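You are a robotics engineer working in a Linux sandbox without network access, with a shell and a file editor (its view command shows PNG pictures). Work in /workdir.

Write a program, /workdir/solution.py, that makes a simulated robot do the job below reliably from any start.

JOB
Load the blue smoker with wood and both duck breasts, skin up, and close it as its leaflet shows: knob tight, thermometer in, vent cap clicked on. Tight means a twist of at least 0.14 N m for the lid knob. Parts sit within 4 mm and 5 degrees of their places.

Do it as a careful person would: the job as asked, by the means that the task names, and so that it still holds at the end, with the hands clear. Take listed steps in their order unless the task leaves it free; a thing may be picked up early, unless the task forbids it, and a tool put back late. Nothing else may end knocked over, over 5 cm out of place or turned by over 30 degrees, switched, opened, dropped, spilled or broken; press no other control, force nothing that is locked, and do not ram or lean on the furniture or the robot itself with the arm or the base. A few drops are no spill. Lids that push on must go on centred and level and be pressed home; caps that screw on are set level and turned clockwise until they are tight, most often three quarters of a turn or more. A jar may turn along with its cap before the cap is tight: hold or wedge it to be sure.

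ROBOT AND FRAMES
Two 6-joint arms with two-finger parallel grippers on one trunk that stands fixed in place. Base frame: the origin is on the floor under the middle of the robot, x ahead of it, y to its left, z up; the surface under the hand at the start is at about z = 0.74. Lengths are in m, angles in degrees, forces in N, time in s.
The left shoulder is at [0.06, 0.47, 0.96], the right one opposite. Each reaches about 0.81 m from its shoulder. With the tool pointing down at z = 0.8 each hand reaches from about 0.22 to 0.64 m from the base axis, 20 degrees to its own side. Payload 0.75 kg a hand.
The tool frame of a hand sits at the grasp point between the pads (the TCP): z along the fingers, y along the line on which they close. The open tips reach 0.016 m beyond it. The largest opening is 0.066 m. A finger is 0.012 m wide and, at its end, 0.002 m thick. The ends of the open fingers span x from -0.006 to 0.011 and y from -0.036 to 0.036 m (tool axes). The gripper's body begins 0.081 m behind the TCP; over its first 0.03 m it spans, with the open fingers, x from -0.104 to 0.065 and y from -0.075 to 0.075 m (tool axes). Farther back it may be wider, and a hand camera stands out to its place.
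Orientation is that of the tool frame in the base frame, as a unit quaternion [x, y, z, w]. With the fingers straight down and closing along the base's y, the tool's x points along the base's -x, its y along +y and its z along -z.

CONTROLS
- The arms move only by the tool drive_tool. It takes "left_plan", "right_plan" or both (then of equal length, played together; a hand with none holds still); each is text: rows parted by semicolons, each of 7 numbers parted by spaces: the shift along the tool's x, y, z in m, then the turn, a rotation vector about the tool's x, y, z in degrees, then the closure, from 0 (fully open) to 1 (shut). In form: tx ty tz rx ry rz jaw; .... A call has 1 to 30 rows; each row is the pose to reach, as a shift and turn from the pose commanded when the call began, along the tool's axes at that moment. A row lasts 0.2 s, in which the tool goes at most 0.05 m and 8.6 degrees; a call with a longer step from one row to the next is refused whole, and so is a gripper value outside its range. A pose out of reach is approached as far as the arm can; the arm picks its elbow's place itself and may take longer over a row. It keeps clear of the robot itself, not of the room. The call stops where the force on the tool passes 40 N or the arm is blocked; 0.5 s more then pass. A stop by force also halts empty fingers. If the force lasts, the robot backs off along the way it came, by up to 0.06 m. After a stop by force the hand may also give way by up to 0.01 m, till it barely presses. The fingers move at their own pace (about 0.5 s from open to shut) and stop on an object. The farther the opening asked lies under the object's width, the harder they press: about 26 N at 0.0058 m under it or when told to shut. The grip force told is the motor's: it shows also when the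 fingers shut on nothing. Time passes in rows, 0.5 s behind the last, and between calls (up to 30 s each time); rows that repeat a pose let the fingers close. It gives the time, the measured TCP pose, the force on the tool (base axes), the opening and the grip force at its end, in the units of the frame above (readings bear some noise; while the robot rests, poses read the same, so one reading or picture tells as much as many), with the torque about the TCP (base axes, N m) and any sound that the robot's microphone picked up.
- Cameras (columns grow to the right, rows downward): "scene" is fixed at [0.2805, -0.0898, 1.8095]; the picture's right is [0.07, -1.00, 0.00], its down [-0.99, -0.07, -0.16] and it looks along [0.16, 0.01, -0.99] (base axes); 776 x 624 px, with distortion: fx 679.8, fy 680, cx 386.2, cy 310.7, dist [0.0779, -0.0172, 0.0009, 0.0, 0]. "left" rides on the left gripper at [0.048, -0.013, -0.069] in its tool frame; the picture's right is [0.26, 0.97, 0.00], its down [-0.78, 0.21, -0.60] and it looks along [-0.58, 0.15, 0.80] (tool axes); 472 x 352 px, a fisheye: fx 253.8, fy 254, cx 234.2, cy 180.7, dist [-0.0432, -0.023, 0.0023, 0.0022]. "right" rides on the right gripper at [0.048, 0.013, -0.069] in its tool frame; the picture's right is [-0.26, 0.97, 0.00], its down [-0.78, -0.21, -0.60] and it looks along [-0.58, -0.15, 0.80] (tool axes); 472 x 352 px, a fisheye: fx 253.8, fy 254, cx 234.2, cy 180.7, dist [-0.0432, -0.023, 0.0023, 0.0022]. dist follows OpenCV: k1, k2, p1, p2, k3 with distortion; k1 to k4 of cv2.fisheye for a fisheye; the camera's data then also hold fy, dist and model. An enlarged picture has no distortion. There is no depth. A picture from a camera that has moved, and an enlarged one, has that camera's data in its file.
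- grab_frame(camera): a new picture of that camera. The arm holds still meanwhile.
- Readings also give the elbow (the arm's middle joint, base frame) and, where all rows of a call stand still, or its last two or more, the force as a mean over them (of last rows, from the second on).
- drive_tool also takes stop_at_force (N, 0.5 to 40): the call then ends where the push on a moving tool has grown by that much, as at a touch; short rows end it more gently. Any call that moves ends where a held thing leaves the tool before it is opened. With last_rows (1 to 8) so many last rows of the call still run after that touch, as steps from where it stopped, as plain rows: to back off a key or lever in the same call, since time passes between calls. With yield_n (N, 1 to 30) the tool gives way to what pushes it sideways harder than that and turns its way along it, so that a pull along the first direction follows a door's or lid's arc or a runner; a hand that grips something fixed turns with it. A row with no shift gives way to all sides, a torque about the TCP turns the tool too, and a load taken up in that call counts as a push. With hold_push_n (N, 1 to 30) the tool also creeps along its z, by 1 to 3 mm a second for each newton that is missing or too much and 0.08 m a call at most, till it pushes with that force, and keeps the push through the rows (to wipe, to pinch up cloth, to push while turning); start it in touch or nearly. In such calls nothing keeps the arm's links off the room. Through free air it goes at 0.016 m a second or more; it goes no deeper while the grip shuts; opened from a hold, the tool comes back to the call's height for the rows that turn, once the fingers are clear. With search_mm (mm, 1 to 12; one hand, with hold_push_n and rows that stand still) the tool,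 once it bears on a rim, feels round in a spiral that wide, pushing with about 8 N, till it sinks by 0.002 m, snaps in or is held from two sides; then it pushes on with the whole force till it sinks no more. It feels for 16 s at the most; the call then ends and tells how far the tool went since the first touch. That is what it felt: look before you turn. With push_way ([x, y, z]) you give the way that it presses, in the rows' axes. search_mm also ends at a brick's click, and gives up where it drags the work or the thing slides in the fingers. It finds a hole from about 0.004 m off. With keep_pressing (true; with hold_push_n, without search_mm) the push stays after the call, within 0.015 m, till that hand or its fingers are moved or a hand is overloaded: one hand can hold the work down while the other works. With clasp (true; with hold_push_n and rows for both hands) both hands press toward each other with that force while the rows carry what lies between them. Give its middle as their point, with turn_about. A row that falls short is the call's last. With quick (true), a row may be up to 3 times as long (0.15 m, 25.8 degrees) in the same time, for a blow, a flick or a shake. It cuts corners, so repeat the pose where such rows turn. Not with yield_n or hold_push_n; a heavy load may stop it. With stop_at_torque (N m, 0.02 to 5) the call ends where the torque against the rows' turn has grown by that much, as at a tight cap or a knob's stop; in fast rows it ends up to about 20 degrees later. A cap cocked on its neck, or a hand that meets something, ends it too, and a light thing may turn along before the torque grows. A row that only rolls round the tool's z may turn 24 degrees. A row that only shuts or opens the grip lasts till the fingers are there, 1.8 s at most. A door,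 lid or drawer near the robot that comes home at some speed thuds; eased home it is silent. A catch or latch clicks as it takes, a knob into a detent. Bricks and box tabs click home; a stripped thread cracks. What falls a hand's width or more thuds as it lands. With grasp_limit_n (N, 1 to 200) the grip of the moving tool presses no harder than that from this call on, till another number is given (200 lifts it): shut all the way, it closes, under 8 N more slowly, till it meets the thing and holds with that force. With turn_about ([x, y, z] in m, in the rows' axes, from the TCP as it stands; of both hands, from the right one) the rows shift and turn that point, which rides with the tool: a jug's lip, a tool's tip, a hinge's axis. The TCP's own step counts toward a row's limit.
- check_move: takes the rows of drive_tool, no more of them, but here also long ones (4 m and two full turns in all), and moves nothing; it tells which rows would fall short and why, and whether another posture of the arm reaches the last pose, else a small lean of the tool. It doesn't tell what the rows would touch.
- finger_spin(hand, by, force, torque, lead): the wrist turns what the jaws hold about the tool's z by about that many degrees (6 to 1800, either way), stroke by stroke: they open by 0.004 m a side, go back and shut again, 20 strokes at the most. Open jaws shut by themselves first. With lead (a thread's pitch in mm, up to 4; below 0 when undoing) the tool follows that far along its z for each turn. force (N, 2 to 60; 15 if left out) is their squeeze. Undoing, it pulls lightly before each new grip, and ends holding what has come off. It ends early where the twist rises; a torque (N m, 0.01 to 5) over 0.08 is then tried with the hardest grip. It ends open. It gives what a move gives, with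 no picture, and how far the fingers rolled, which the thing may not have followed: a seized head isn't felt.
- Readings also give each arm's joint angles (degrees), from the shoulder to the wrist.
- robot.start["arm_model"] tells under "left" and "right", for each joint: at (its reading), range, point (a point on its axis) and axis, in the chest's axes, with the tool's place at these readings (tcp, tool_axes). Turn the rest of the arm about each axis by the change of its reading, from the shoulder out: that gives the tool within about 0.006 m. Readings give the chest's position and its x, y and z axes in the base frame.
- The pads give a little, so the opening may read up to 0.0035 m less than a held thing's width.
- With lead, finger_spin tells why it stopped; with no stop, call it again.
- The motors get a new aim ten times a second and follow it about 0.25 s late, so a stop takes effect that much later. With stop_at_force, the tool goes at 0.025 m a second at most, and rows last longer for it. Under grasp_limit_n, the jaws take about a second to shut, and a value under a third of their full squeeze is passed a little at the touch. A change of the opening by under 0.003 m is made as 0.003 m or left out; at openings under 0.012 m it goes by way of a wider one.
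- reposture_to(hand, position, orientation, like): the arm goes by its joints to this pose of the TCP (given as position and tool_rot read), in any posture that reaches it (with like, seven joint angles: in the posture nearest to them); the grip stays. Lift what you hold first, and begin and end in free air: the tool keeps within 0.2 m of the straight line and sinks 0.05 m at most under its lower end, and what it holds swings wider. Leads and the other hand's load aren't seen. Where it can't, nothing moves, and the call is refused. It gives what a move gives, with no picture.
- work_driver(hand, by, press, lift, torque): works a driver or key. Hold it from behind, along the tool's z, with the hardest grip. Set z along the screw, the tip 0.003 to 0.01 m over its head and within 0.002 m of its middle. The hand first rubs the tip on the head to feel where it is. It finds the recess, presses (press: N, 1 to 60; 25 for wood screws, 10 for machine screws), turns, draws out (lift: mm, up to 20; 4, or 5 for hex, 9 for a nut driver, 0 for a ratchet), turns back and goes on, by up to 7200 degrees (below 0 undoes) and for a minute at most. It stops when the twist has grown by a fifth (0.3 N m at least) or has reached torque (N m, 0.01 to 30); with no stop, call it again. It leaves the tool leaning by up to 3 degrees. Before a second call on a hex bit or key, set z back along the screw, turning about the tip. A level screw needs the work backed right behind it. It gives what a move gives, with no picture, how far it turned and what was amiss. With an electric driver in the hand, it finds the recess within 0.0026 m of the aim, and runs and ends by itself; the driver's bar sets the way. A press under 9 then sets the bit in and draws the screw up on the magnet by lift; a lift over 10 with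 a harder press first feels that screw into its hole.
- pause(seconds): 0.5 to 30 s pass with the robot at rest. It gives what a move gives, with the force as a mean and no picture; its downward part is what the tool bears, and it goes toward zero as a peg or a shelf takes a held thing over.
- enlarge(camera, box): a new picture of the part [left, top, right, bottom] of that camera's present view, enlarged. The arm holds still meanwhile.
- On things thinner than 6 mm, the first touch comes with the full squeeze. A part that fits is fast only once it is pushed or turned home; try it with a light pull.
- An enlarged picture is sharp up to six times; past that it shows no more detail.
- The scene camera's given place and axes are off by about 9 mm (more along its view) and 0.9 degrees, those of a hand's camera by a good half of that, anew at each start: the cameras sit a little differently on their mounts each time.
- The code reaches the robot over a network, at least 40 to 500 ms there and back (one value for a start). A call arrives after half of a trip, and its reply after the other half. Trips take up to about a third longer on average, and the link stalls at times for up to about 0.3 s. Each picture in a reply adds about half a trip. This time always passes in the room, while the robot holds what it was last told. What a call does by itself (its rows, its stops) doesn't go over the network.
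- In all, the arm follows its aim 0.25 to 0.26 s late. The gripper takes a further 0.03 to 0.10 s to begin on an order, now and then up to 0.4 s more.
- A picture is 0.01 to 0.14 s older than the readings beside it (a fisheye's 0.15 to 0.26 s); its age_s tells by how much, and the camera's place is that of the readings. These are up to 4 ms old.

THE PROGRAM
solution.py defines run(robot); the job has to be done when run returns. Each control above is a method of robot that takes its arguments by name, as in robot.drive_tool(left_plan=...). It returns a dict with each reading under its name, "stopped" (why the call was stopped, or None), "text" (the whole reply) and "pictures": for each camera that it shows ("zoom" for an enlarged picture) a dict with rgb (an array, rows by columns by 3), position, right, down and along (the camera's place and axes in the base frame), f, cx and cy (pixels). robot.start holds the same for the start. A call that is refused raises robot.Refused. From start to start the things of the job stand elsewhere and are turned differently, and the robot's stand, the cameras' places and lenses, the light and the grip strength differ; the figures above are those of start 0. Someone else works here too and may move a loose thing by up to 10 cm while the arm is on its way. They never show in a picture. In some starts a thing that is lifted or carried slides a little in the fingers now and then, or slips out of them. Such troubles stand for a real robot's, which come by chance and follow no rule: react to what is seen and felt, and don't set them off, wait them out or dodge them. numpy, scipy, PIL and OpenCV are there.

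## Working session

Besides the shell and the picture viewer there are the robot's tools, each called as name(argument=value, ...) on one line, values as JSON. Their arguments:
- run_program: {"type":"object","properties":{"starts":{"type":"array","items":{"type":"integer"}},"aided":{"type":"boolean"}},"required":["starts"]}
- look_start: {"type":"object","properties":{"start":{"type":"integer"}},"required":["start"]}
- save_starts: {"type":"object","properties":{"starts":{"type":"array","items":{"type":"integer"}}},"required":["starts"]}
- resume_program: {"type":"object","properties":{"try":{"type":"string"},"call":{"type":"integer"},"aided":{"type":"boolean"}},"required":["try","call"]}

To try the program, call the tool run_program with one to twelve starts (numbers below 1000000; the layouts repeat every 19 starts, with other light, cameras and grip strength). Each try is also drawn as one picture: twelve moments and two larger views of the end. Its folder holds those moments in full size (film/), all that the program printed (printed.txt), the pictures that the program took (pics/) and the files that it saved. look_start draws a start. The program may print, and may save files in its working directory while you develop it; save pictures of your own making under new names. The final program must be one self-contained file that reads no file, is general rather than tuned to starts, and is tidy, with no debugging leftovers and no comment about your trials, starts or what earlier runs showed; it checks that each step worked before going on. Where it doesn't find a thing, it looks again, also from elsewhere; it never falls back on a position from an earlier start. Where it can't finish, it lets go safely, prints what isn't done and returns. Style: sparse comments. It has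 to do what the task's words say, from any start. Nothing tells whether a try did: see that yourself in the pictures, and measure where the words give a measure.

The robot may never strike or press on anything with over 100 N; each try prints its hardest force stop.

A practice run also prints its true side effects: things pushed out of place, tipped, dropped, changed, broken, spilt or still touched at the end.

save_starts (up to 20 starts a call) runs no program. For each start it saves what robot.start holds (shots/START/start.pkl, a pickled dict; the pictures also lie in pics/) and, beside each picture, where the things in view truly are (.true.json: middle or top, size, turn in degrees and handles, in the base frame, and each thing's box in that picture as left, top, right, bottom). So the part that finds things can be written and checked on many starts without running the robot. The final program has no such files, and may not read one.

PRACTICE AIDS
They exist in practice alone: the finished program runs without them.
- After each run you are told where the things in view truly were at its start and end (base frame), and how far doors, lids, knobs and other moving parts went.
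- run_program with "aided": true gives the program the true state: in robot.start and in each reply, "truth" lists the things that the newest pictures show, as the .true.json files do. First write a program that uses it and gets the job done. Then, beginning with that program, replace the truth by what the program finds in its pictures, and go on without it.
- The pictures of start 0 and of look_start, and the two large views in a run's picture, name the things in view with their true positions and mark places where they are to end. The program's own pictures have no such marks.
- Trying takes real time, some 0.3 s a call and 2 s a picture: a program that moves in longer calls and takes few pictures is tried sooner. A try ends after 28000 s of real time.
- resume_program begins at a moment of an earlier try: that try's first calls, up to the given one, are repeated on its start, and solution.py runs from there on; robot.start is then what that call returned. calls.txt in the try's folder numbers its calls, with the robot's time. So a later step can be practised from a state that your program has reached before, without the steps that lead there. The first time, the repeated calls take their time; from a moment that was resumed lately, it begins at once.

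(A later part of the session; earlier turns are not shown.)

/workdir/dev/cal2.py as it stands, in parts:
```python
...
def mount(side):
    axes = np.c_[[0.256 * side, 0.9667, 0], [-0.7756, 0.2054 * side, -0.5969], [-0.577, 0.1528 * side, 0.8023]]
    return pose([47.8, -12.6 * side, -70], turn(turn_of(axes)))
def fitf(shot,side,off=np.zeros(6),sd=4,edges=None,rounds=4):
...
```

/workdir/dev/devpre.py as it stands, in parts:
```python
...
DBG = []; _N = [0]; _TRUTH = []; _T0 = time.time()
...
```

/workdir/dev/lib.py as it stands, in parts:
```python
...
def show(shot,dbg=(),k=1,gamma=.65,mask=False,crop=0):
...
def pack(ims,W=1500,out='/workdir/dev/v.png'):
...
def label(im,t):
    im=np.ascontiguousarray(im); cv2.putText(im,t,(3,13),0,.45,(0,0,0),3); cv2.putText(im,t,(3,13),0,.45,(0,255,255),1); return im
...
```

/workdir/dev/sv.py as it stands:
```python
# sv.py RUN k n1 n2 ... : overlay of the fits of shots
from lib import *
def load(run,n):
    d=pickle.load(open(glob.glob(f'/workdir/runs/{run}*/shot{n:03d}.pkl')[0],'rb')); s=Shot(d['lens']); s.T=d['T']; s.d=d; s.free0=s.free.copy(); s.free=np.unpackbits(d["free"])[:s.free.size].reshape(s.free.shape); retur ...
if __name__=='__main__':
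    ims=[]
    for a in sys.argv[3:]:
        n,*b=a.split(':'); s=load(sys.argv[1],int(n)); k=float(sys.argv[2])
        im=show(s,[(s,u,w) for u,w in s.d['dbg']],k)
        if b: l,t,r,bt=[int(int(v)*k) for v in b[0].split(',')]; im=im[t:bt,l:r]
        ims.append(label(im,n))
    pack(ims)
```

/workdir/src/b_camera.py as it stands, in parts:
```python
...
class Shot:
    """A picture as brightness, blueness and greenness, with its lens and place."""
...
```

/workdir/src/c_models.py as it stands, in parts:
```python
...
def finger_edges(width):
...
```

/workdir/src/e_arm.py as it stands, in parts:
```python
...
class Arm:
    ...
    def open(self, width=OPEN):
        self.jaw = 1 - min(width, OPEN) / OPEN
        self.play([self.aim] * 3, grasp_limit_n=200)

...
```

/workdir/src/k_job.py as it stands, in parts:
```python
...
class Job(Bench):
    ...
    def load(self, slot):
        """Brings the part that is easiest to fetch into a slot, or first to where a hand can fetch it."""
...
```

```bash
cd /workdir/dev; cat /tmp/bash_jobs.1000/06eb76f834b8/stderr; cat > cal3.py <<'E'
from lib import *
out=sum([pickle.load(open(f'cal_out{p}.pkl','rb')) for p in (0,1)],[])
np.set_printoptions(precision=2,suppress=True)
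G=[];B=[]
seg=[(0,8),(8,32),(32,52),(52,60),(60,84),(84,104)]
truth={}
for name,h,res in out:
    best=sorted(res,key=lambda r:-r[2])[:5]
    ref=np.median([r[3][:3,3] for r in best],0); truth[name,h]=ref
    side=1 if h=='left' else -1
    for n,off,share,cam,m in res:
        e=cam[:3,3]-ref
        parts=[m[a:b].mean() for a,b in seg] if len(m)==104 else [0]*6
        (G if norm(e)<1.5 else B).append((share,min(parts),norm(e),name,h,n,off,parts,e))
print(len(G),len(B))
print('good share pct',np.percentile([g[0] for g in G],[1,5,25,50,75]),'minpart',np.percentile([g[1] for g in G],[1,5,25,50,75]))
B.sort(key=lambda b:-b[0])
for b in B[:25]: print(round(b[0],2),round(b[1],2),b[3:7],np.array(b[7]),b[8])
print('bad minpart top'); B.sort(key=lambda b:-b[1])
for b in B[:12]: print(round(b[0],2),round(b[1],2),b[3:7],np.array(b[7]),b[8])
P=np.array([v*[1,1 if k[1]=='left' else -1,1] for k,v in truth.items()]); print(P.mean(0),P.std(0),abs(P-P.mean(0)).max(0))
print('single start fails',np.mean([b[6]==(0,0,0) for b in B])*len(B)/((len(G)+len(B))/5))
pickle.dump(truth,open('cal_truth.pkl','wb'))
E
python3 cal3.py
```

```text
real	9m42.461s
user	18m18.572s
sys	0m3.811s
5752 663
good share pct [0.54 0.79 0.93 0.97 0.99] minpart [0.   0.19 0.72 0.89 0.96]
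0.96 0.88 ('040_start116', 'left', 512, (0, 0, -5)) [0.93 0.99 0.88 0.99 0.99 0.99] [ 0.42 -0.63 -1.32]
0.96 0.84 ('040_start116', 'left', 514, (0, 0, -5)) [0.98 0.84 0.99 0.99 0.99 0.99] [ 0.39 -0.67 -1.31]
0.95 0.8 ('040_start116', 'left', 516, (0, 0, -5)) [0.97 0.8  0.99 0.99 0.99 0.99] [ 0.42 -0.73 -1.31]
0.93 0.68 ('028_start0', 'right', 25, (0, 0, 5)) [1.   1.   0.68 0.99 0.99 0.98] [ 4.91  1.94 -8.96]
0.91 0.33 ('035_start38', 'left', 496, (0, 0, 5)) [0.33 0.96 0.95 1.   0.91 1.  ] [-1.88  3.16  6.49]
0.9 0.0 ('028_start0', 'right', 29, (0, 0, -5)) [0.   0.99 0.92 0.99 0.99 1.  ] [  4.93   1.57 -10.08]
0.9 0.0 ('028_start0', 'right', 27, (0, 0, -5)) [0.   0.99 0.92 0.99 0.99 0.99] [  4.93   1.57 -10.19]
0.9 0.12 ('040_start116', 'right', 67, (0, -4, 0)) [1.   0.99 0.99 0.12 0.91 0.96] [-1.84 -3.65  6.56]
0.9 0.0 ('028_start0', 'right', 25, (0, -4, 0)) [0.   1.   0.92 0.99 0.99 0.98] [ 5.04  1.49 -9.86]
0.9 0.0 ('029_start4', 'right', 33, (0, 4, 0)) [0.   1.   1.   0.87 0.95 1.  ] [  3.85   1.53 -10.14]
0.9 0.0 ('029_start4', 'right', 33, (0, -4, 0)) [0.   1.   1.   0.87 0.95 1.  ] [  3.86   1.23 -10.18]
0.9 0.0 ('029_start4', 'right', 33, (0, 0, 0)) [0.   1.   1.   0.87 0.95 1.  ] [  3.86   1.37 -10.15]
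0.9 0.0 ('028_start0', 'right', 25, (0, 0, -5)) [0.   1.   0.92 0.99 0.99 0.98] [  4.98   1.56 -10.04]
0.9 0.0 ('029_start4', 'right', 37, (0, -4, 0)) [0.   0.94 0.99 0.87 1.   1.  ] [  3.85   1.16 -10.67]
0.9 0.0 ('029_start4', 'right', 37, (0, 0, 0)) [0.   0.94 0.99 0.87 1.   1.  ] [  3.85   1.31 -10.68]
0.89 0.39 ('035_start38', 'left', 496, (0, 4, 0)) [0.39 0.96 0.95 1.   0.83 1.  ] [-1.82  3.26  6.05]
0.89 0.0 ('029_start4', 'right', 37, (0, 4, 0)) [0.   0.94 0.99 0.75 1.   1.  ] [  3.85   1.47 -10.7 ]
0.89 0.0 ('029_start4', 'right', 37, (0, 0, -5)) [0.   0.94 0.99 0.75 1.   1.  ] [  3.85   1.33 -10.86]
0.88 0.44 ('028_start0', 'right', 25, (0, 4, 0)) [1.   1.   0.44 0.99 0.99 0.98] [ 4.9   2.04 -9.12]
0.88 0.13 ('040_start116', 'right', 67, (0, 0, 0)) [1.   0.99 0.99 0.13 0.83 0.96] [-1.83 -3.55  6.56]
0.88 0.12 ('040_start116', 'right', 67, (0, 0, 5)) [1.   0.99 0.99 0.12 0.83 0.96] [-1.8  -3.55  6.69]
0.88 0.0 ('029_start4', 'right', 33, (0, 0, -5)) [0.   1.   1.   0.62 0.95 1.  ] [  3.87   1.36 -10.35]
0.88 0.39 ('028_start0', 'right', 27, (0, -4, 0)) [0.99 0.99 0.39 0.99 0.99 0.99] [ 4.84  1.79 -9.3 ]
0.87 0.14 ('047_start149', 'right', 329, (0, 0, 5)) [1.   1.   0.99 0.14 0.95 0.76] [-2.12 -3.69  6.9 ]
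0.87 0.0 ('044_start129', 'left', 3, (0, 0, 5)) [0.   0.93 0.99 0.99 0.98 0.83] [-1.96  3.34  6.54]
bad minpart top
0.96 0.88 ('040_start116', 'left', 512, (0, 0, -5)) [0.93 0.99 0.88 0.99 0.99 0.99] [ 0.42 -0.63 -1.32]
0.96 0.84 ('040_start116', 'left', 514, (0, 0, -5)) [0.98 0.84 0.99 0.99 0.99 0.99] [ 0.39 -0.67 -1.31]
0.95 0.8 ('040_start116', 'left', 516, (0, 0, -5)) [0.97 0.8  0.99 0.99 0.99 0.99] [ 0.42 -0.73 -1.31]
0.93 0.68 ('028_start0', 'right', 25, (0, 0, 5)) [1.   1.   0.68 0.99 0.99 0.98] [ 4.91  1.94 -8.96]
0.72 0.52 ('047_start143', 'left', 282, (0, -4, 0)) [0.94 0.52 0.98 0.94 0.59 0.68] [ 0.48 -0.09 -1.54]
0.77 0.47 ('031_start22', 'left', 291, (0, 0, -5)) [0.98 0.94 0.99 0.95 0.56 0.47] [ 0.48  0.26 -1.49]
0.88 0.44 ('028_start0', 'right', 25, (0, 4, 0)) [1.   1.   0.44 0.99 0.99 0.98] [ 4.9   2.04 -9.12]
0.89 0.39 ('035_start38', 'left', 496, (0, 4, 0)) [0.39 0.96 0.95 1.   0.83 1.  ] [-1.82  3.26  6.05]
0.88 0.39 ('028_start0', 'right', 27, (0, -4, 0)) [0.99 0.99 0.39 0.99 0.99 0.99] [ 4.84  1.79 -9.3 ]
0.91 0.33 ('035_start38', 'left', 496, (0, 0, 5)) [0.33 0.96 0.95 1.   0.91 1.  ] [-1.88  3.16  6.49]
0.86 0.29 ('028_start0', 'right', 27, (0, 0, 5)) [0.99 0.99 0.29 0.99 0.99 0.99] [ 4.86  1.96 -9.06]
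0.82 0.29 ('028_start0', 'right', 25, (0, 0, 0)) [1.   0.29 0.97 0.99 0.99 0.98] [ 4.38  1.95 -8.71]
[ 47.8  -12.87 -70.17] [4.62 3.53 5.64] [12.11 16.24 20.74]
single start fails 0.09275136399064692
```

```bash
cd /workdir/dev; python3 sv.py 054_start151 1 169 171 175 178 172 174 176 187
```

```text
(no output)
```

View /workdir/dev/v.png

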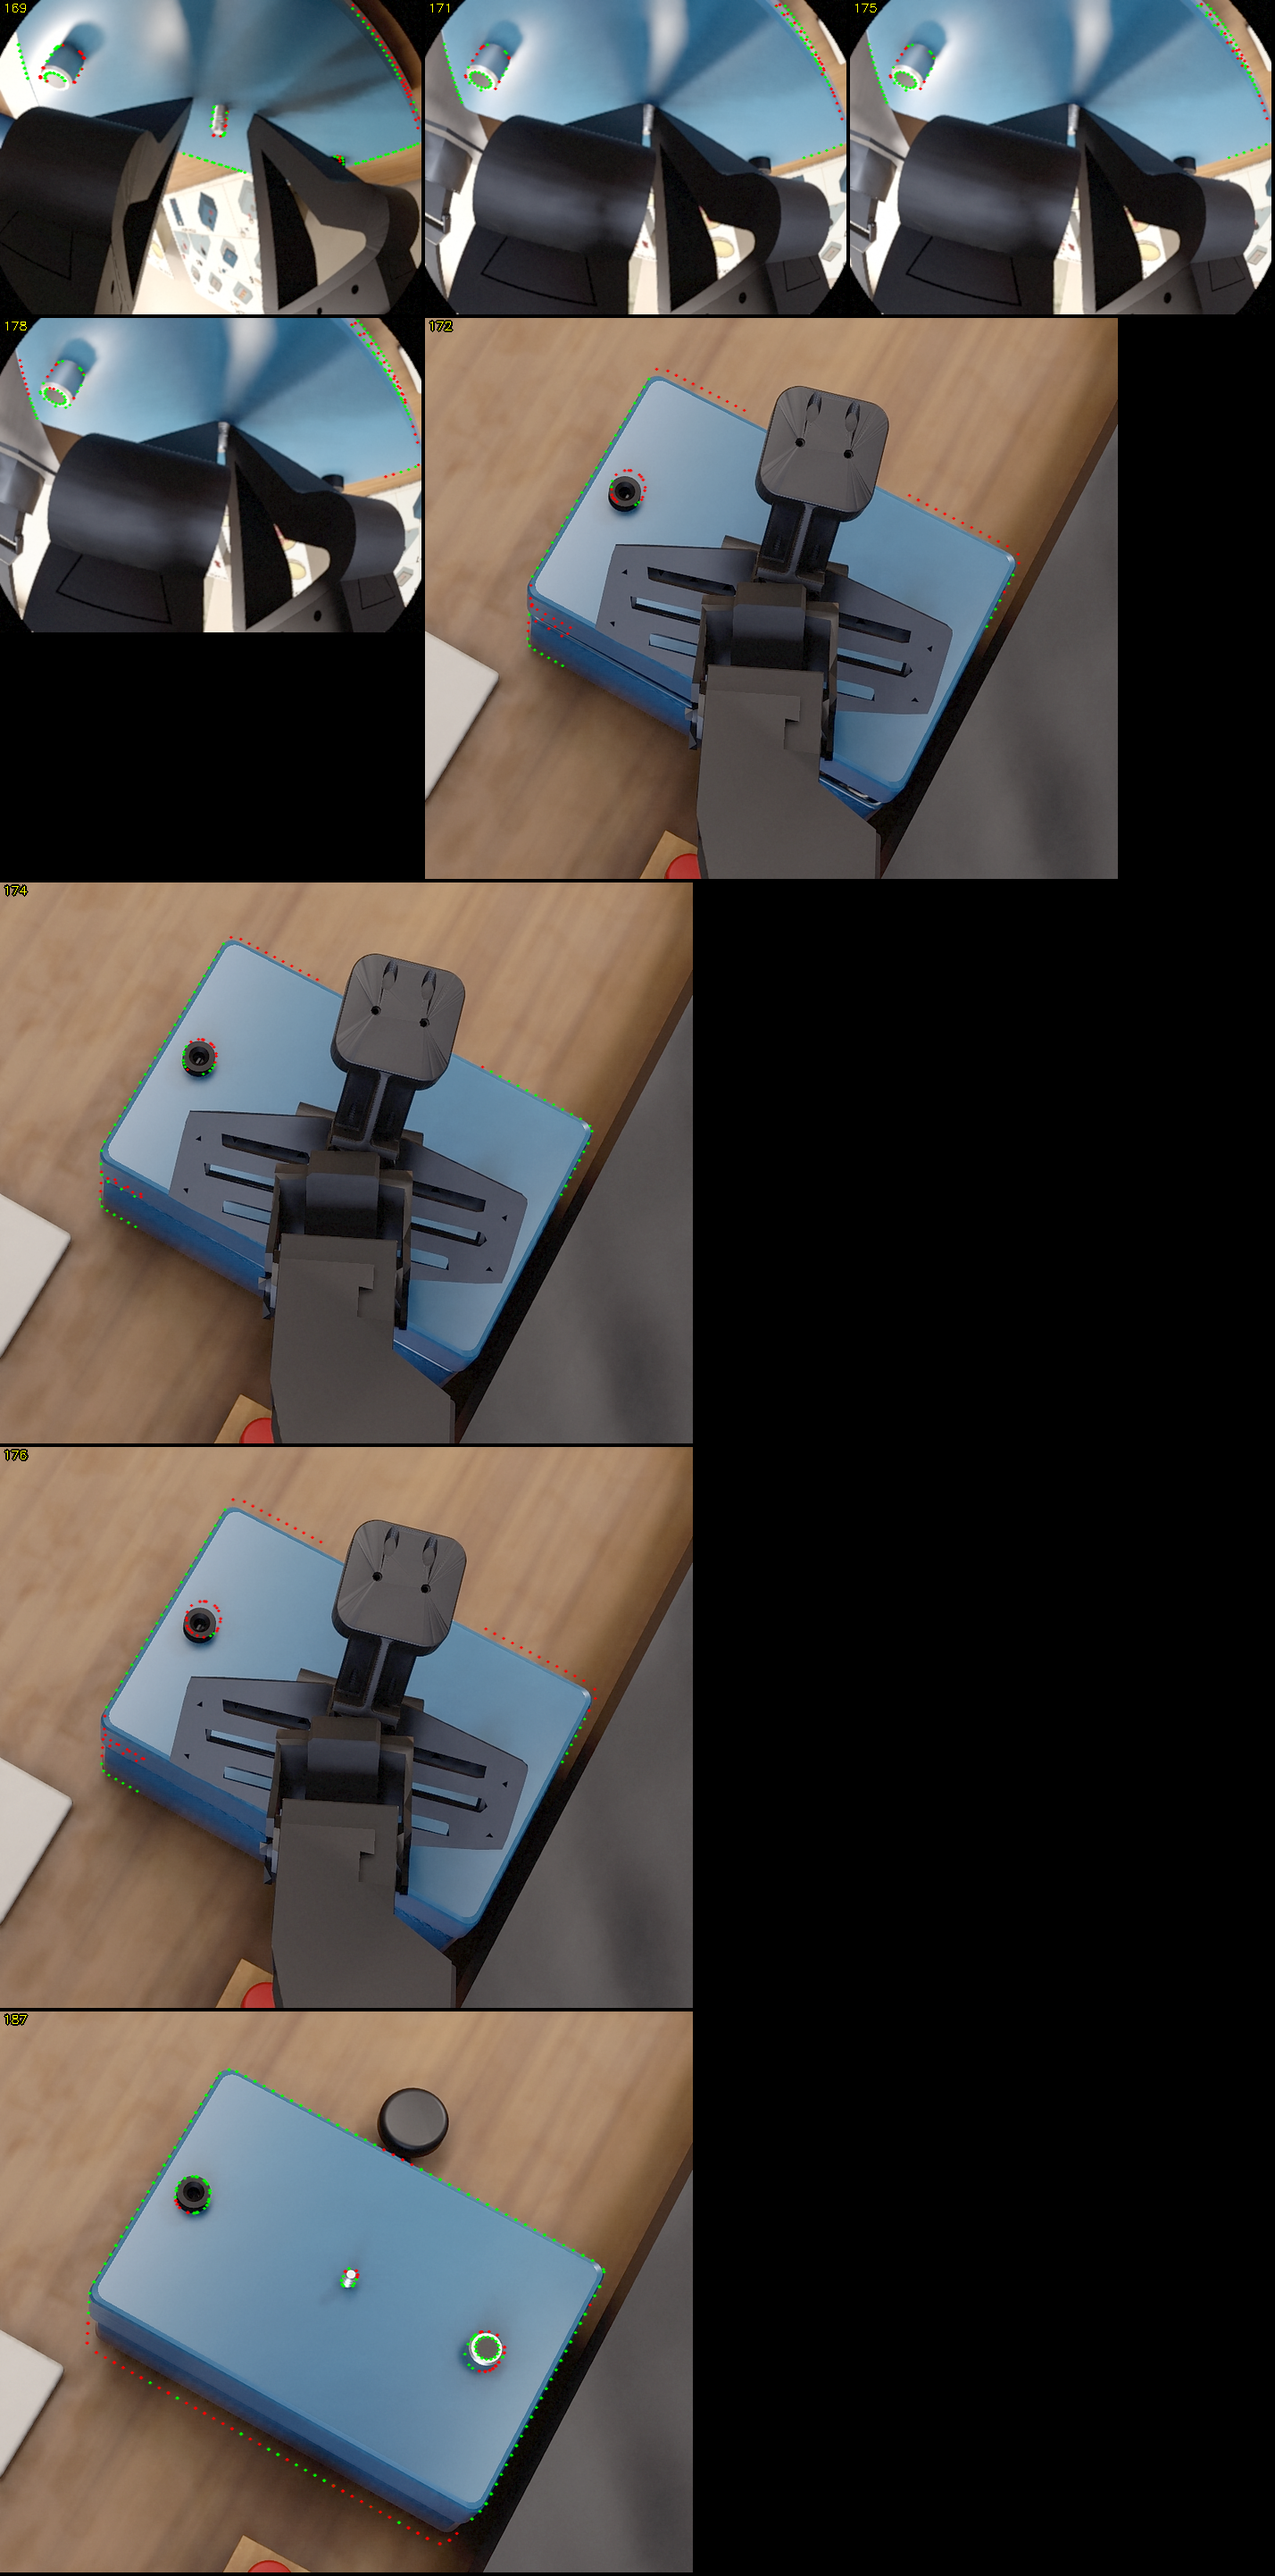

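```bash
cd /workdir/dev; cat > cal4.py <<'E'
from cal2 import *
out=sum([pickle.load(open(f'cal_out{p}.pkl','rb')) for p in (0,1)],[])
truth=pickle.load(open('cal_truth.pkl','rb'))
I={(a,b):c for a,b,c in items}
ims=[]
for name,h,res in out:
    side=1 if h=='left' else -1
    d=truth[name,h]-mount(side)[:3,3]
    best=max(res,key=lambda r:r[2])
    if norm(d)>12.5 or best[2]<0.95: print(name,h,d,round(best[2],2),len(res)//5, [round(max(r[2] for r in res[k:k+5]),2) for k in range(0,len(res),5)])
for name,h,n,offs in [('028_start0','right',25,[(0,0,5),(0,0,-5)]),('029_start4','right',33,[(0,0,0),(0,0,5)]),('035_start38','left',496,[(0,0,5),(0,0,-5)])]:
    l=dict(I[name,h])[n]
    for off in offs:
        s=Shot(l); cam,share,m=fitf(s,1 if h=='left' else -1,np.r_[off,0,0,0])
        ims.append(label(show(s,DBG,1),f'{name} {share:.2f} {cam[:3,3].round(1)}'))
pack(ims)
E
python3 cal4.py
```

```text
013_start0 right [  9.14   5.75 -10.71] 0.97 9 [np.float64(0.97), np.float64(0.92), np.float64(0.9), np.float64(0.75), np.float64(0.53), np.float64(0.49), np.float64(0.45), np.float64(0.65), np.float64(0.57)]
014_start3 right [  9.7    5.54 -11.77] 0.96 9 [np.float64(0.96), np.float64(0.95), np.float64(0.9), np.float64(0.75), np.float64(0.7), np.float64(0.61), np.float64(0.54), np.float64(0.56), np.float64(0.51)]
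017_start3 right [ 10.14   5.51 -12.53] 0.98 9 [np.float64(0.93), np.float64(0.98), np.float64(0.88), np.float64(0.69), np.float64(0.68), np.float64(0.57), np.float64(0.51), np.float64(0.51), np.float64(0.59)]
019_start3 right [ 10.19   5.54 -12.68] 0.99 9 [np.float64(0.99), np.float64(0.98), np.float64(0.89), np.float64(0.7), np.float64(0.69), np.float64(0.53), np.float64(0.53), np.float64(0.52), np.float64(0.57)]
020_start3 right [ 10.02   5.55 -12.43] 0.99 9 [np.float64(0.93), np.float64(0.99), np.float64(0.88), np.float64(0.79), np.float64(0.69), np.float64(0.51), np.float64(0.5), np.float64(0.51), np.float64(0.53)]
028_start1 left [12.11 -3.04  2.65] 0.55 5 [np.float64(0.54), np.float64(0.55), np.float64(0.54), np.float64(0.49), np.float64(0.4)]
029_start2 left [  2.04 -16.51  -2.64] 0.63 9 [np.float64(0.48), np.float64(0.48), np.float64(0.42), np.float64(0.5), np.float64(0.35), np.float64(0.56), np.float64(0.56), np.float64(0.56), np.float64(0.63)]
042_start39 left [-9.98  4.42  7.62] 0.96 1 [np.float64(0.96)]
044_start137 left [  4.81  -5.22 -10.57] 1.0 9 [np.float64(0.97), np.float64(0.93), np.float64(1.0), np.float64(0.68), np.float64(0.81), np.float64(0.98), np.float64(0.96), np.float64(0.92), np.float64(0.95)]
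047_start141 left [-4.76 -1.8   3.83] 0.94 4 [np.float64(0.78), np.float64(0.69), np.float64(0.91), np.float64(0.94)]
014_start3 left [  7.27   1.15 -20.92] 0.77 8 [np.float64(0.75), np.float64(0.77), np.float64(0.77), np.float64(0.77), np.float64(0.56), np.float64(0.49), np.float64(0.51), np.float64(0.5)]
017_start3 left [  3.3    1.96 -11.57] 0.81 9 [np.float64(0.81), np.float64(0.79), np.float64(0.79), np.float64(0.79), np.float64(0.49), np.float64(0.48), np.float64(0.44), np.float64(0.46), np.float64(0.48)]
019_start3 left [4.59 1.33 3.96] 0.52 4 [np.float64(0.49), np.float64(0.52), np.float64(0.5), np.float64(0.51)]
020_start3 left [4.74 1.11 3.36] 0.51 9 [np.float64(0.49), np.float64(0.49), np.float64(0.5), np.float64(0.5), np.float64(0.49), np.float64(0.5), np.float64(0.5), np.float64(0.51), np.float64(0.51)]
028_start0 right [ 4.18  4.13 -0.81] 0.94 9 [np.float64(0.94), np.float64(0.93), np.float64(0.9), np.float64(0.9), np.float64(0.73), np.float64(0.47), np.float64(0.48), np.float64(0.46), np.float64(0.48)]
028_start1 right [  7.12   5.68 -12.56] 0.92 9 [np.float64(0.91), np.float64(0.92), np.float64(0.92), np.float64(0.78), np.float64(0.52), np.float64(0.57), np.float64(0.44), np.float64(0.48), np.float64(0.54)]
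029_start2 right [ 1.42  0.59 -2.56] 0.92 9 [np.float64(0.92), np.float64(0.88), np.float64(0.83), np.float64(0.64), np.float64(0.68), np.float64(0.74), np.float64(0.77), np.float64(0.77), np.float64(0.76)]
030_start40 right [-9.41  0.23 12.33] 0.99 9 [np.float64(0.99), np.float64(0.85), np.float64(0.98), np.float64(0.99), np.float64(0.92), np.float64(0.91), np.float64(0.99), np.float64(0.98), np.float64(0.82)]
031_start26 right [-10.21   0.48  10.81] 0.99 9 [np.float64(0.99), np.float64(0.85), np.float64(0.79), np.float64(0.98), np.float64(0.95), np.float64(0.98), np.float64(0.88), np.float64(0.98), np.float64(0.99)]
040_start116 right [-10.68   2.43   7.44] 1.0 8 [np.float64(1.0), np.float64(0.9), np.float64(0.87), np.float64(0.99), np.float64(0.95), np.float64(0.86), np.float64(0.94), np.float64(0.8)]
054_start154 right [  3.04   6.5  -10.32] 0.99 8 [np.float64(0.99), np.float64(0.94), np.float64(0.99), np.float64(0.98), np.float64(0.98), np.float64(0.77), np.float64(0.77), np.float64(0.99)]
```

View /workdir/dev/v.png

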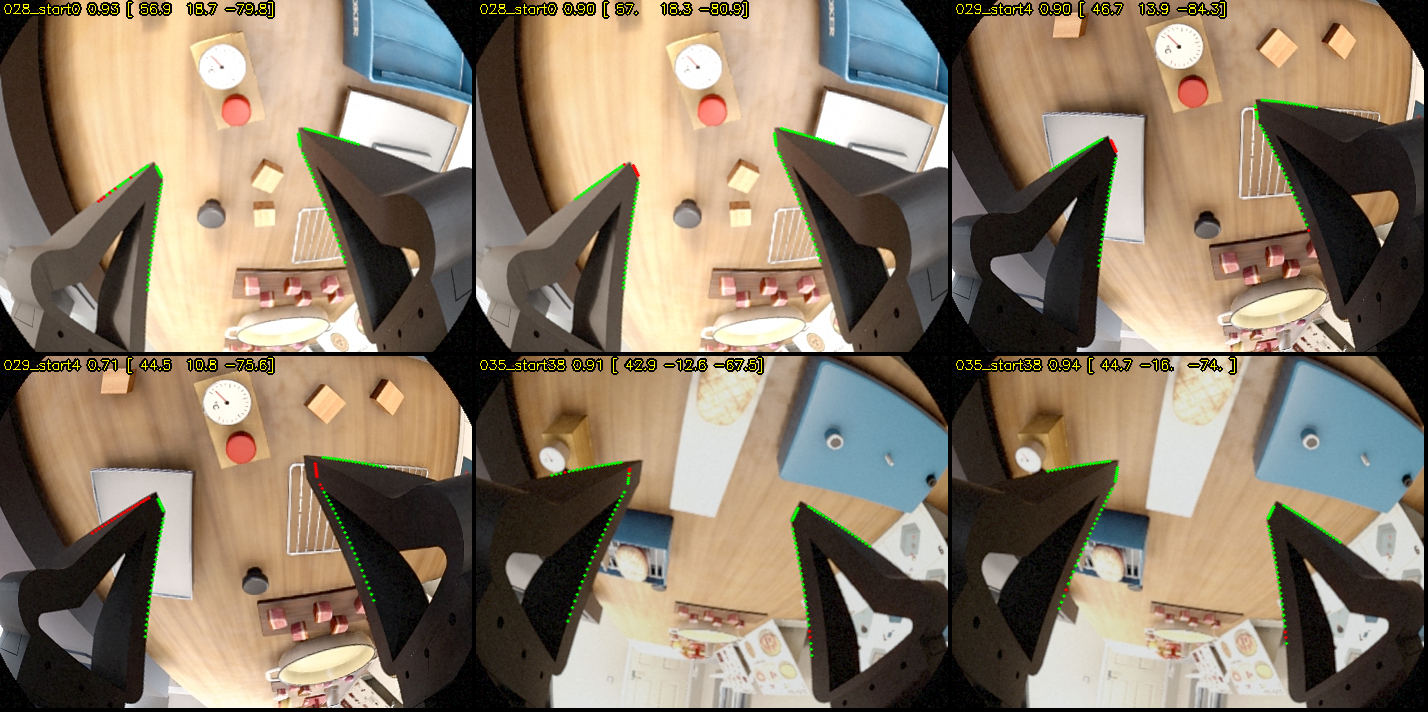

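```bash
cd /workdir/dev; cat > cal5.py <<'E'
from cal2 import *
part=int(sys.argv[1]); out=[]
E=finger_edges(66); E[0:8,12]=3; E[52:60,12]=3
OFF=[np.zeros(3)]+[7*np.array(v) for v in ([.7,0,-.7],[-.7,0,.7],[0,1,0],[0,-1,0])]
for name,h,ims in [i for i in items if i[0]>='030'][part::2]:
    side=1 if h=='left' else -1; res=[]
    for n,l in ims[:5]:
        s=Shot(l)
        for off in OFF:
            cam,share,m=fitf(s,side,np.r_[off,0,0,0],edges=E)
            res.append((n,tuple(off),share,cam,m))
    out.append((name,h,res))
pickle.dump(out,open(f'cal5_{part}.pkl','wb'))
E
time (python3 cal5.py 0 & python3 cal5.py 1; wait)
cat > cal6.py <<'E'
from lib import *
truth=pickle.load(open('cal_truth.pkl','rb'))
for tag in ('cal_out','cal5_'):
    out=sum([pickle.load(open(f'{tag}{p}.pkl','rb')) for p in (0,1)],[])
    out=[o for o in out if o[0]>='030']
    for starts in (1,3,5):
        G=[];B=[]
        for name,h,res in out:
            for k in range(0,min(25,len(res)),5):
                r=max(res[k:k+starts],key=lambda r:r[2]); e=norm(r[3][:3,3]-truth[name,h])
                (G if e<1.8 else B).append((round(r[2],2),name,h,r[0],round(e,1)))
        B.sort(reverse=True)
        print(tag,starts,len(G),len(B),np.percentile([g[0] for g in G],[2,10,25,50]),[(float(b[0]),float(b[4])) for b in B[:10]])
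E
python3 cal6.py
```

```text
cal_out 1 682 23 [0.77 0.88 0.94 0.97] [(0.88, 7.7), (0.86, 8.8), (0.82, 19.0), (0.75, 7.8), (0.75, 5.1), (0.72, 11.3), (0.71, 11.9), (0.7, 7.5), (0.69, 6.7), (0.69, 6.8)]
cal_out 3 689 16 [0.78 0.88 0.94 0.97] [(0.84, 6.7), (0.83, 19.1), (0.76, 4.9), (0.75, 7.8), (0.72, 7.7), (0.71, 6.5), (0.7, 7.0), (0.7, 6.2), (0.69, 8.3), (0.68, 4.6)]
cal_out 5 689 16 [0.78 0.88 0.94 0.97] [(0.9, 7.7), (0.84, 6.7), (0.83, 19.1), (0.76, 4.9), (0.75, 7.8), (0.72, 7.7), (0.71, 6.5), (0.7, 7.0), (0.7, 6.2), (0.69, 8.3)]
cal5_ 1 691 14 [0.8  0.88 0.94 0.97] [(0.82, 6.1), (0.81, 2.3), (0.8, 4.3), (0.75, 7.3), (0.69, 7.5), (0.68, 6.2), (0.68, 11.0), (0.65, 6.6), (0.64, 6.1), (0.63, 4.7)]
cal5_ 3 695 10 [0.8  0.88 0.94 0.98] [(0.82, 6.1), (0.81, 2.2), (0.8, 4.4), (0.75, 7.3), (0.72, 7.7), (0.68, 7.6), (0.67, 6.5), (0.67, 7.4), (0.64, 4.8), (0.63, 4.7)]
cal5_ 5 697 8 [0.79 0.88 0.94 0.98] [(0.94, 2.0), (0.82, 6.1), (0.81, 2.2), (0.8, 4.4), (0.75, 7.2), (0.74, 7.6), (0.68, 7.6), (0.67, 6.9)]
real	4m48.609s
user	9m13.997s
sys	0m3.654s
```

```bash
cd /workdir/dev; cat devpre.py | head -70; cat ls.py; sed -n 1,140p ../src/g_survey.py
```

```text
import pickle, time, os
np.set_printoptions(precision=1, suppress=True, linewidth=200)
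DBG = []; _N = [0]; _TRUTH = []; _T0 = time.time()
NAMES={'smoker pan':'pan','cherry wood block':'block','drip guard':'guard','wire smoker grid':'grid','cured duck breast':'duck','smoker lid':'lid','lid thermometer':'thermometer','lid knob':'knob','vent cap':'cap','thermometer stand':'stand','narrow meat board':'board'}
_CALLS = [0]; _JOB = [None]
def trace(*a):
    with open('trace.txt', 'a') as f: print(_CALLS[0], *a, file=f)
def brief(r):
    t = r['text'].split('\n'); i = [k for k, l in enumerate(t) if l.startswith('chest axes')]
    return ' | '.join(l for l in (t[i[0] + 1:] if i else t) if not l.startswith(('truth', 'stops so far')))[:400]
def mark(shot):
    _N[0] += 1; shot.n = _N[0]; return _N[0]
def keep(shot):
    if shot is None: return
    pickle.dump(dict(lens=shot.lens, T=shot.T, free=np.packbits(shot.free), dbg=[(u, w) for s, u, w in DBG if s is shot], truth=list(_TRUTH), state={t.name: (t.sort, t.place(), t.parent and t.parent.name) for t in _JOB[0].things.values()}, arms=[(a.q, a.width, a.place()) for a in _JOB[0].arms]), open('shot%03d.pkl' % shot.n, 'wb')); DBG.clear()
def tpose(t): return flat(t['centre'][0]*1000, t['centre'][1]*1000, t['yaw'], t['foot_top_z'][0]*1000)
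def true_of(thing):
    c = [t for t in _TRUTH if NAMES.get(t['name']) == thing.sort]
    return min(c, key=lambda t: norm(np.array(t['centre'][:2]) * 1000 - thing.place()[:2, 3])) if c else None
def audit(world, thing, other):
    mid = lambda t: apply(t.place(), [0, 0, t.kind.size[2] / 2])
    a = true_of(thing); b = true_of(other) if isinstance(other, Thing) else None
    if not a: return
    e = mid(thing) - np.array(a['centre']) * 1000; dy = yaw_of(thing.place()) - a['yaw']; rel = ''
    if b:
        e = e - (mid(other) - np.array(b['centre']) * 1000); dy -= yaw_of(other.place()) - b['yaw']
        rel = 'true rel %s yaw %.1f' % (rz(-b['yaw']) @ (np.array(a['centre']) - b['centre']) * 1000 + [0, 0, (other.kind.size[2] - thing.kind.size[2]) / 2], wrap(a['yaw'] - b['yaw']))
    trace('  AUDIT', thing.name, 'vs', other.name if b else 'world', 'err', e, 'yaw %.1f' % wrap(dy, 180), 'tilt est %.1f true' % tilt_of(thing.place()), a['tilt'], rel)
class Spy:
    def __init__(s, robot): s.robot = robot; s.start = robot.start; s.Refused = robot.Refused; _TRUTH[:] = robot.start.get('truth', [])
    def __getattr__(s, name):
        def call(**k):
            r = getattr(s.robot, name)(**k); _CALLS[0] += 1
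            if 'truth' in r and r.get('pictures'): _TRUTH[:] = r['truth']
            return r
        return call
def seed_truth(job, truth, noise=0):
    count = {}
    for t in truth:
        sort = NAMES.get(t['name'])
        if not sort: continue
        count[sort] = count.get(sort, 0) + 1
        name = f'{sort} {count[sort]}' if sort in ('block', 'duck') else sort
        th = job.things[name]; th.attach(None, tpose(t), [1.5, 1.5, .3, .1, .1, 1.5])
    if not job.things['board'].found:
        a, b = (job.things[f'duck {k}'].place() for k in (1, 2)); m = (a + b)[:3, 3] / 2; d = (a - b)[:2, 3] * np.sign(b[1, 3] - a[1, 3])
        th = job.things['board']; th.attach(None, flat(m[0], m[1], np.degrees(np.arctan2(d[1], d[0]))), [1.5, 1.5, .3, .1, .1, 1.5])
    for n in ('cap', 'thermometer'):
        th = job.things[n]; th.rest(job.things['stand'], th.place()[2, 3] - TABLE, .7, 1)
def save_state(job, tag):
    d = dict(calls=_CALLS[0], belief=job.belief.__dict__, things=[(t.name, {k: v for k, v in t.__dict__.items() if k not in ('belief', 'kind', 'parent', 'origin', 'sighting')}, t.parent and t.parent.name) for t in job.things.values()],
             arms=[{k: (v and v.name if k == 'held' else v) for k, v in a.__dict__.items() if k not in ('robot', 'belief', 'reply', 'hold')} for a in job.arms],
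             job={k: v for k, v in job.__dict__.items() if isinstance(v, (np.ndarray, float, int, str)) and k not in ('tones',)}, lens=job.overview.lens)
    pickle.dump(d, open('state%03d.pkl' % _CALLS[0], 'wb')); trace('STATE', tag)
def load_state(cls, robot, run, call):
    import glob
    d = pickle.load(open(glob.glob('/workdir/runs/%s*/state%03d.pkl' % (run, call))[0], 'rb'))
    robot.start = dict(robot.start, pictures={'scene': d['lens']}); job = cls(robot); job.belief.__dict__.update(d['belief']); job.__dict__.update({k: v for k, v in d['job'].items() if k != 'snapped'}); _CALLS[0] = d['calls']
    for n, v, _ in d['things']: job.things[n].__dict__.update(v)
    every = job.things | {a.name: a for a in job.arms}
    for n, _, p in d['things']: job.things[n].parent = every.get(p)
    if job.things['pan'].parent: job.things['lid'].kind = CLOSED
    for a, v in zip(job.arms, d['arms']): a.__dict__.update(v); a.held = every.get(a.held); a.reply = robot.start
    return job
from lib import *
class RR: pass
def loaded(run,call,cls=Job):
    r=RR(); r.start=pickle.load(open('/workdir/shots/0/start.pkl','rb')); return load_state(cls,r,run,call)


# ---------------------------------------------------------------- finding the things

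# Mean and spread of a colour, as tones less those of the table, and what any other colour counts.
COLOURS = {
    "wood": ((0, 0, 0), (0.4, 0.12, 0.045), 0.05),
    "blue": ((-0.17, 0.65, 0.05), (0.4, 0.25, 0.12), 0.02),
    "steel": ((0.2, 0.25, 0.01), (0.3, 0.1, 0.06), 0.05),
    "black": ((-0.25, 0.25, 0), (0.25, 0.12, 0.06), 0.05),
    "rubber": ((-0.95, 0.28, 0), (0.3, 0.15, 0.08), 0.05),
    "red": ((0, -0.35, -0.35), (0.3, 0.22, 0.15), 0.05),
    "skin": ((0.22, 0.08, 0.045), (0.25, 0.11, 0.075), 0.15),
    "cherry": ((0.17, 0, 0.01), (0.11, 0.1, 0.05), 0.35),
    "pale": ((0.18, 0.05, 0.04), (0.4, 0.3, 0.055), 0.05),
    "flesh": ((-0.1, -0.15, -0.28), (0.3, 0.18, 0.12), 0.05),
}


def patch(x, y, z, a, b):
    return np.array([[x + i * a, y + k * b, z] for i in (-1, 0, 1) for k in (-1, 0, 1)])


AROUND = "wood", np.array([34 * rz(a)[:, 0] for a in range(0, 360, 30)])
PATCHES = {
    "pan": [("blue", patch(0, 0, 60, 52, 87))],
    "lid": [("blue", patch(0, 0, 40, 55, 45)), ("rubber", patch(0, GROMMET, 46, 2, 2))],
    "guard": [("steel", patch(0, 0, 27, 42, 78))], "grid": [("wood", patch(0, 0, 2, 45, 78))],
    "block": [("pale", patch(0, 0, 13, 6, 5)), ("cherry", patch(0, 0, 17, 8, 7)), AROUND],
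    "duck": [("skin", patch(0, 0, 24, 30, 8))],
    "knob": [("black", patch(0, 0, 22, 7, 7)), AROUND], "cap": [("red", patch(0, 0, 10, 4, 4))],
    "thermometer": [("steel", patch(0, 0, 48, 7, 7))], "stand": [("wood", patch(6, 0, 40, 1, 16))],
    "board": [("steel", np.vstack([patch(0, 0, 8, 6, 24), patch(0, 0, 8, 134, 27)]))],
}
FLESH_UP = [("flesh", patch(0, 0, 2, 30, 8))]
ROUND = "knob", "cap", "thermometer"
SYMMETRY = {"lid": 360, "stand": 360} | dict.fromkeys(ROUND, 1)
TIPPED = {"block": [ry(90), rx(90)], "cap": [ry(90), ry(180)], "knob": [ry(61), ry(90), ry(180)],
          "thermometer": [ry(68), ry(90), ry(180)], "duck": [ry(180)]}
ON_STAND = {"thermometer": flat(-18, 0, 0, 6), "cap": flat(22, 0, 0, 40)}
SURE, LIKELY = 0.33, 0.2  # merits of a place found for a thing
ORIGIN, CELLS, PITCH = np.array([50, -720]), (400, 680), 2


class TopView:
    """A picture redrawn from above on a level plane."""

    def __init__(self, shot, z):
        self.eye, self.z = shot.T[:3, 3], z
        x, y = np.indices(CELLS) * PITCH + ORIGIN[:, None, None]
        pixels = shot.project(np.dstack([x, y, np.full(CELLS, z)]))
        self.free = sample(shot.free, pixels, cv2.INTER_NEAREST) > 0
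        self.tones = sample(shot.tones, pixels)
        table = self.free & (abs(x - 375) < 145) & (abs(y + 100) < 330) & (self.tones[..., 1] < -0.12)
        self.tones -= np.median(self.tones[table], 0) if table.any() else 0

    def likeness(self, colour):
        mean, spread, least = COLOURS[colour]
        tones = self.tones - mean
        if colour == "cherry":
            tones[..., 0] -= cv2.resize(median_filter(self.tones[::4, ::4, 0], 9), CELLS[::-1])
        return (least + (1 - least) * np.exp(-0.5 * ((tones / spread) ** 2).sum(2)) * self.free).astype("f4")

    def edge_maps(self):
        """The strength of edges for eight directions of their normal."""
        gx, gy = np.gradient(self.tones, axis=(0, 1))
        sizes = [norm(gx * np.cos(a) + gy * np.sin(a), axis=2) for a in np.arange(8) * np.pi / 8]
        sizes = [np.maximum(0, sizes[k] - 0.7 * sizes[(k + 4) % 8]) for k in range(8)]
        return [np.where(self.free, cv2.GaussianBlur(cv2.dilate(size / (size + 0.03), np.ones((2, 2))), (0, 0), 0.8),
                         0.2).astype("f4") for size in sizes]

    def cells(self, points):
        points = self.eye + (points - self.eye) * (self.z - self.eye[2]) / (points[:, 2:] - self.eye[2])
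        return (points[:, :2] - ORIGIN) / PITCH


def search(shot, sort, z, patches, rest=np.eye(3), area=None):
    """The scores and poses at which a picture looks most like a thing resting at height z, within an area."""
    kind, found = KINDS[sort], []
    patches = FLESH_UP if sort == "duck" and rest[2, 2] < 0 else patches
    view = TopView(shot, z + 0.6 * kind.size[2])
    edges, colours = view.edge_maps(), [view.likeness(colour) for colour, _ in patches]
    half = int(np.clip((view.eye[2] - z) / 16, 20, 60))
    period = 360 if abs(rest[2, 2]) < 0.9 and sort in ROUND else SYMMETRY.get(sort, 180)
    yaws = np.arange(0, period, np.clip(800 // kind.size[:2].max(), 4, 10))
    tile = np.dstack(np.indices((2 * half, 2 * half))) * PITCH

    def mean_at(maps, cells, weights):
        total = np.zeros((2 * half, 2 * half), "f4")
        for image, (i, k), weight in zip(maps, np.rint(cells).astype(int) - half, weights):
            if min(i, k) >= 0:
                part = image[i:i + 2 * half, k:k + 2 * half]
                total[:part.shape[0], :part.shape[1]] += weight * part
        return total / (np.sum(weights) + 1e-9)

    for x, y in itertools.product(np.arange(190, 700, 2 * half * PITCH), np.arange(-560, 500, 2 * half * PITCH)):
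        places = tile + [x, y]
        for yaw in yaws:
            T = kind.lying(rz(yaw) @ rest, *places[half, half], z)
            score = (places[..., 0] < 720) * (area(places, yaw) if area else 1.0)
            for image, (_, points) in zip(colours, patches):
                score = score * mean_at([image] * len(points), view.cells(apply(T, points)), [1] * len(points))
            if score.max() < 0.15:
                continue
            rows = visible_edges(kind, T, view.eye, [])
            points = apply(T, rows[:, :3])
            cells = view.cells(points)
            tangent = view.cells(points + rows[:, 3:6] @ T[:3, :3].T) - cells
            bins = (np.rint(np.arctan2(tangent[:, 1], tangent[:, 0]) * 8 / np.pi).astype(int) + 4) % 8
            score = np.sqrt(score) * mean_at([edges[k] for k in bins], cells, rows[:, 12])
            for _ in range(4):
                i, k = np.unravel_index(score.argmax(), score.shape)
                found.append((score[i, k], places[i, k], yaw))
                score[max(0, i - 8):i + 9, max(0, k - 8):k + 9] = 0
    best = []
    for score, place, yaw in sorted(found, key=lambda item: -item[0])[:600]:
        if score > 0.15 and all(norm(place - other) > 0.6 * kind.size[:2].min() for _, other, _ in best):
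            best.append((score, place, yaw))
    return [(score, kind.lying(rz(yaw) @ rest, *place, z)) for score, place, yaw in best[:4]]


def leaning(kind, T, layout):
    """The pose in which a flat thing let down at T comes to rest on the bodies under it."""
    steps = [np.arange(1.5 - size / 2, size / 2, 3) for size in kind.size[:2]]
    points = apply(T, [(x, y, 0) for x, y in itertools.product(*steps)])
    cloud = np.c_[points[:, :2] - T[:2, 3], heights(points, layout)]
    planes = Solid(np.r_[cloud, np.zeros((1, 3))]).planes
    plane = max(planes[planes[:, 2] > 0.01], key=lambda plane: plane[3] / plane[2])
    tilt = unit(np.cross(EZ, plane[:3])) * np.degrees(np.arccos(plane[2]))
    return pose([*T[:2, 3], -plane[3] / plane[2]], turn(tilt) @ T[:3, :3])


class Survey(World):
    """Keeps track of what stands where on the table."""

    def __init__(self, robot):
        super().__init__(robot)
        self.left_end, self.room, self.tones = -np.inf, None, None
        self.beyond, self.explored = np.full(CELLS, 20.0), False  # the room where the scene camera does not see
        for name, T in ON_STAND.items():
```

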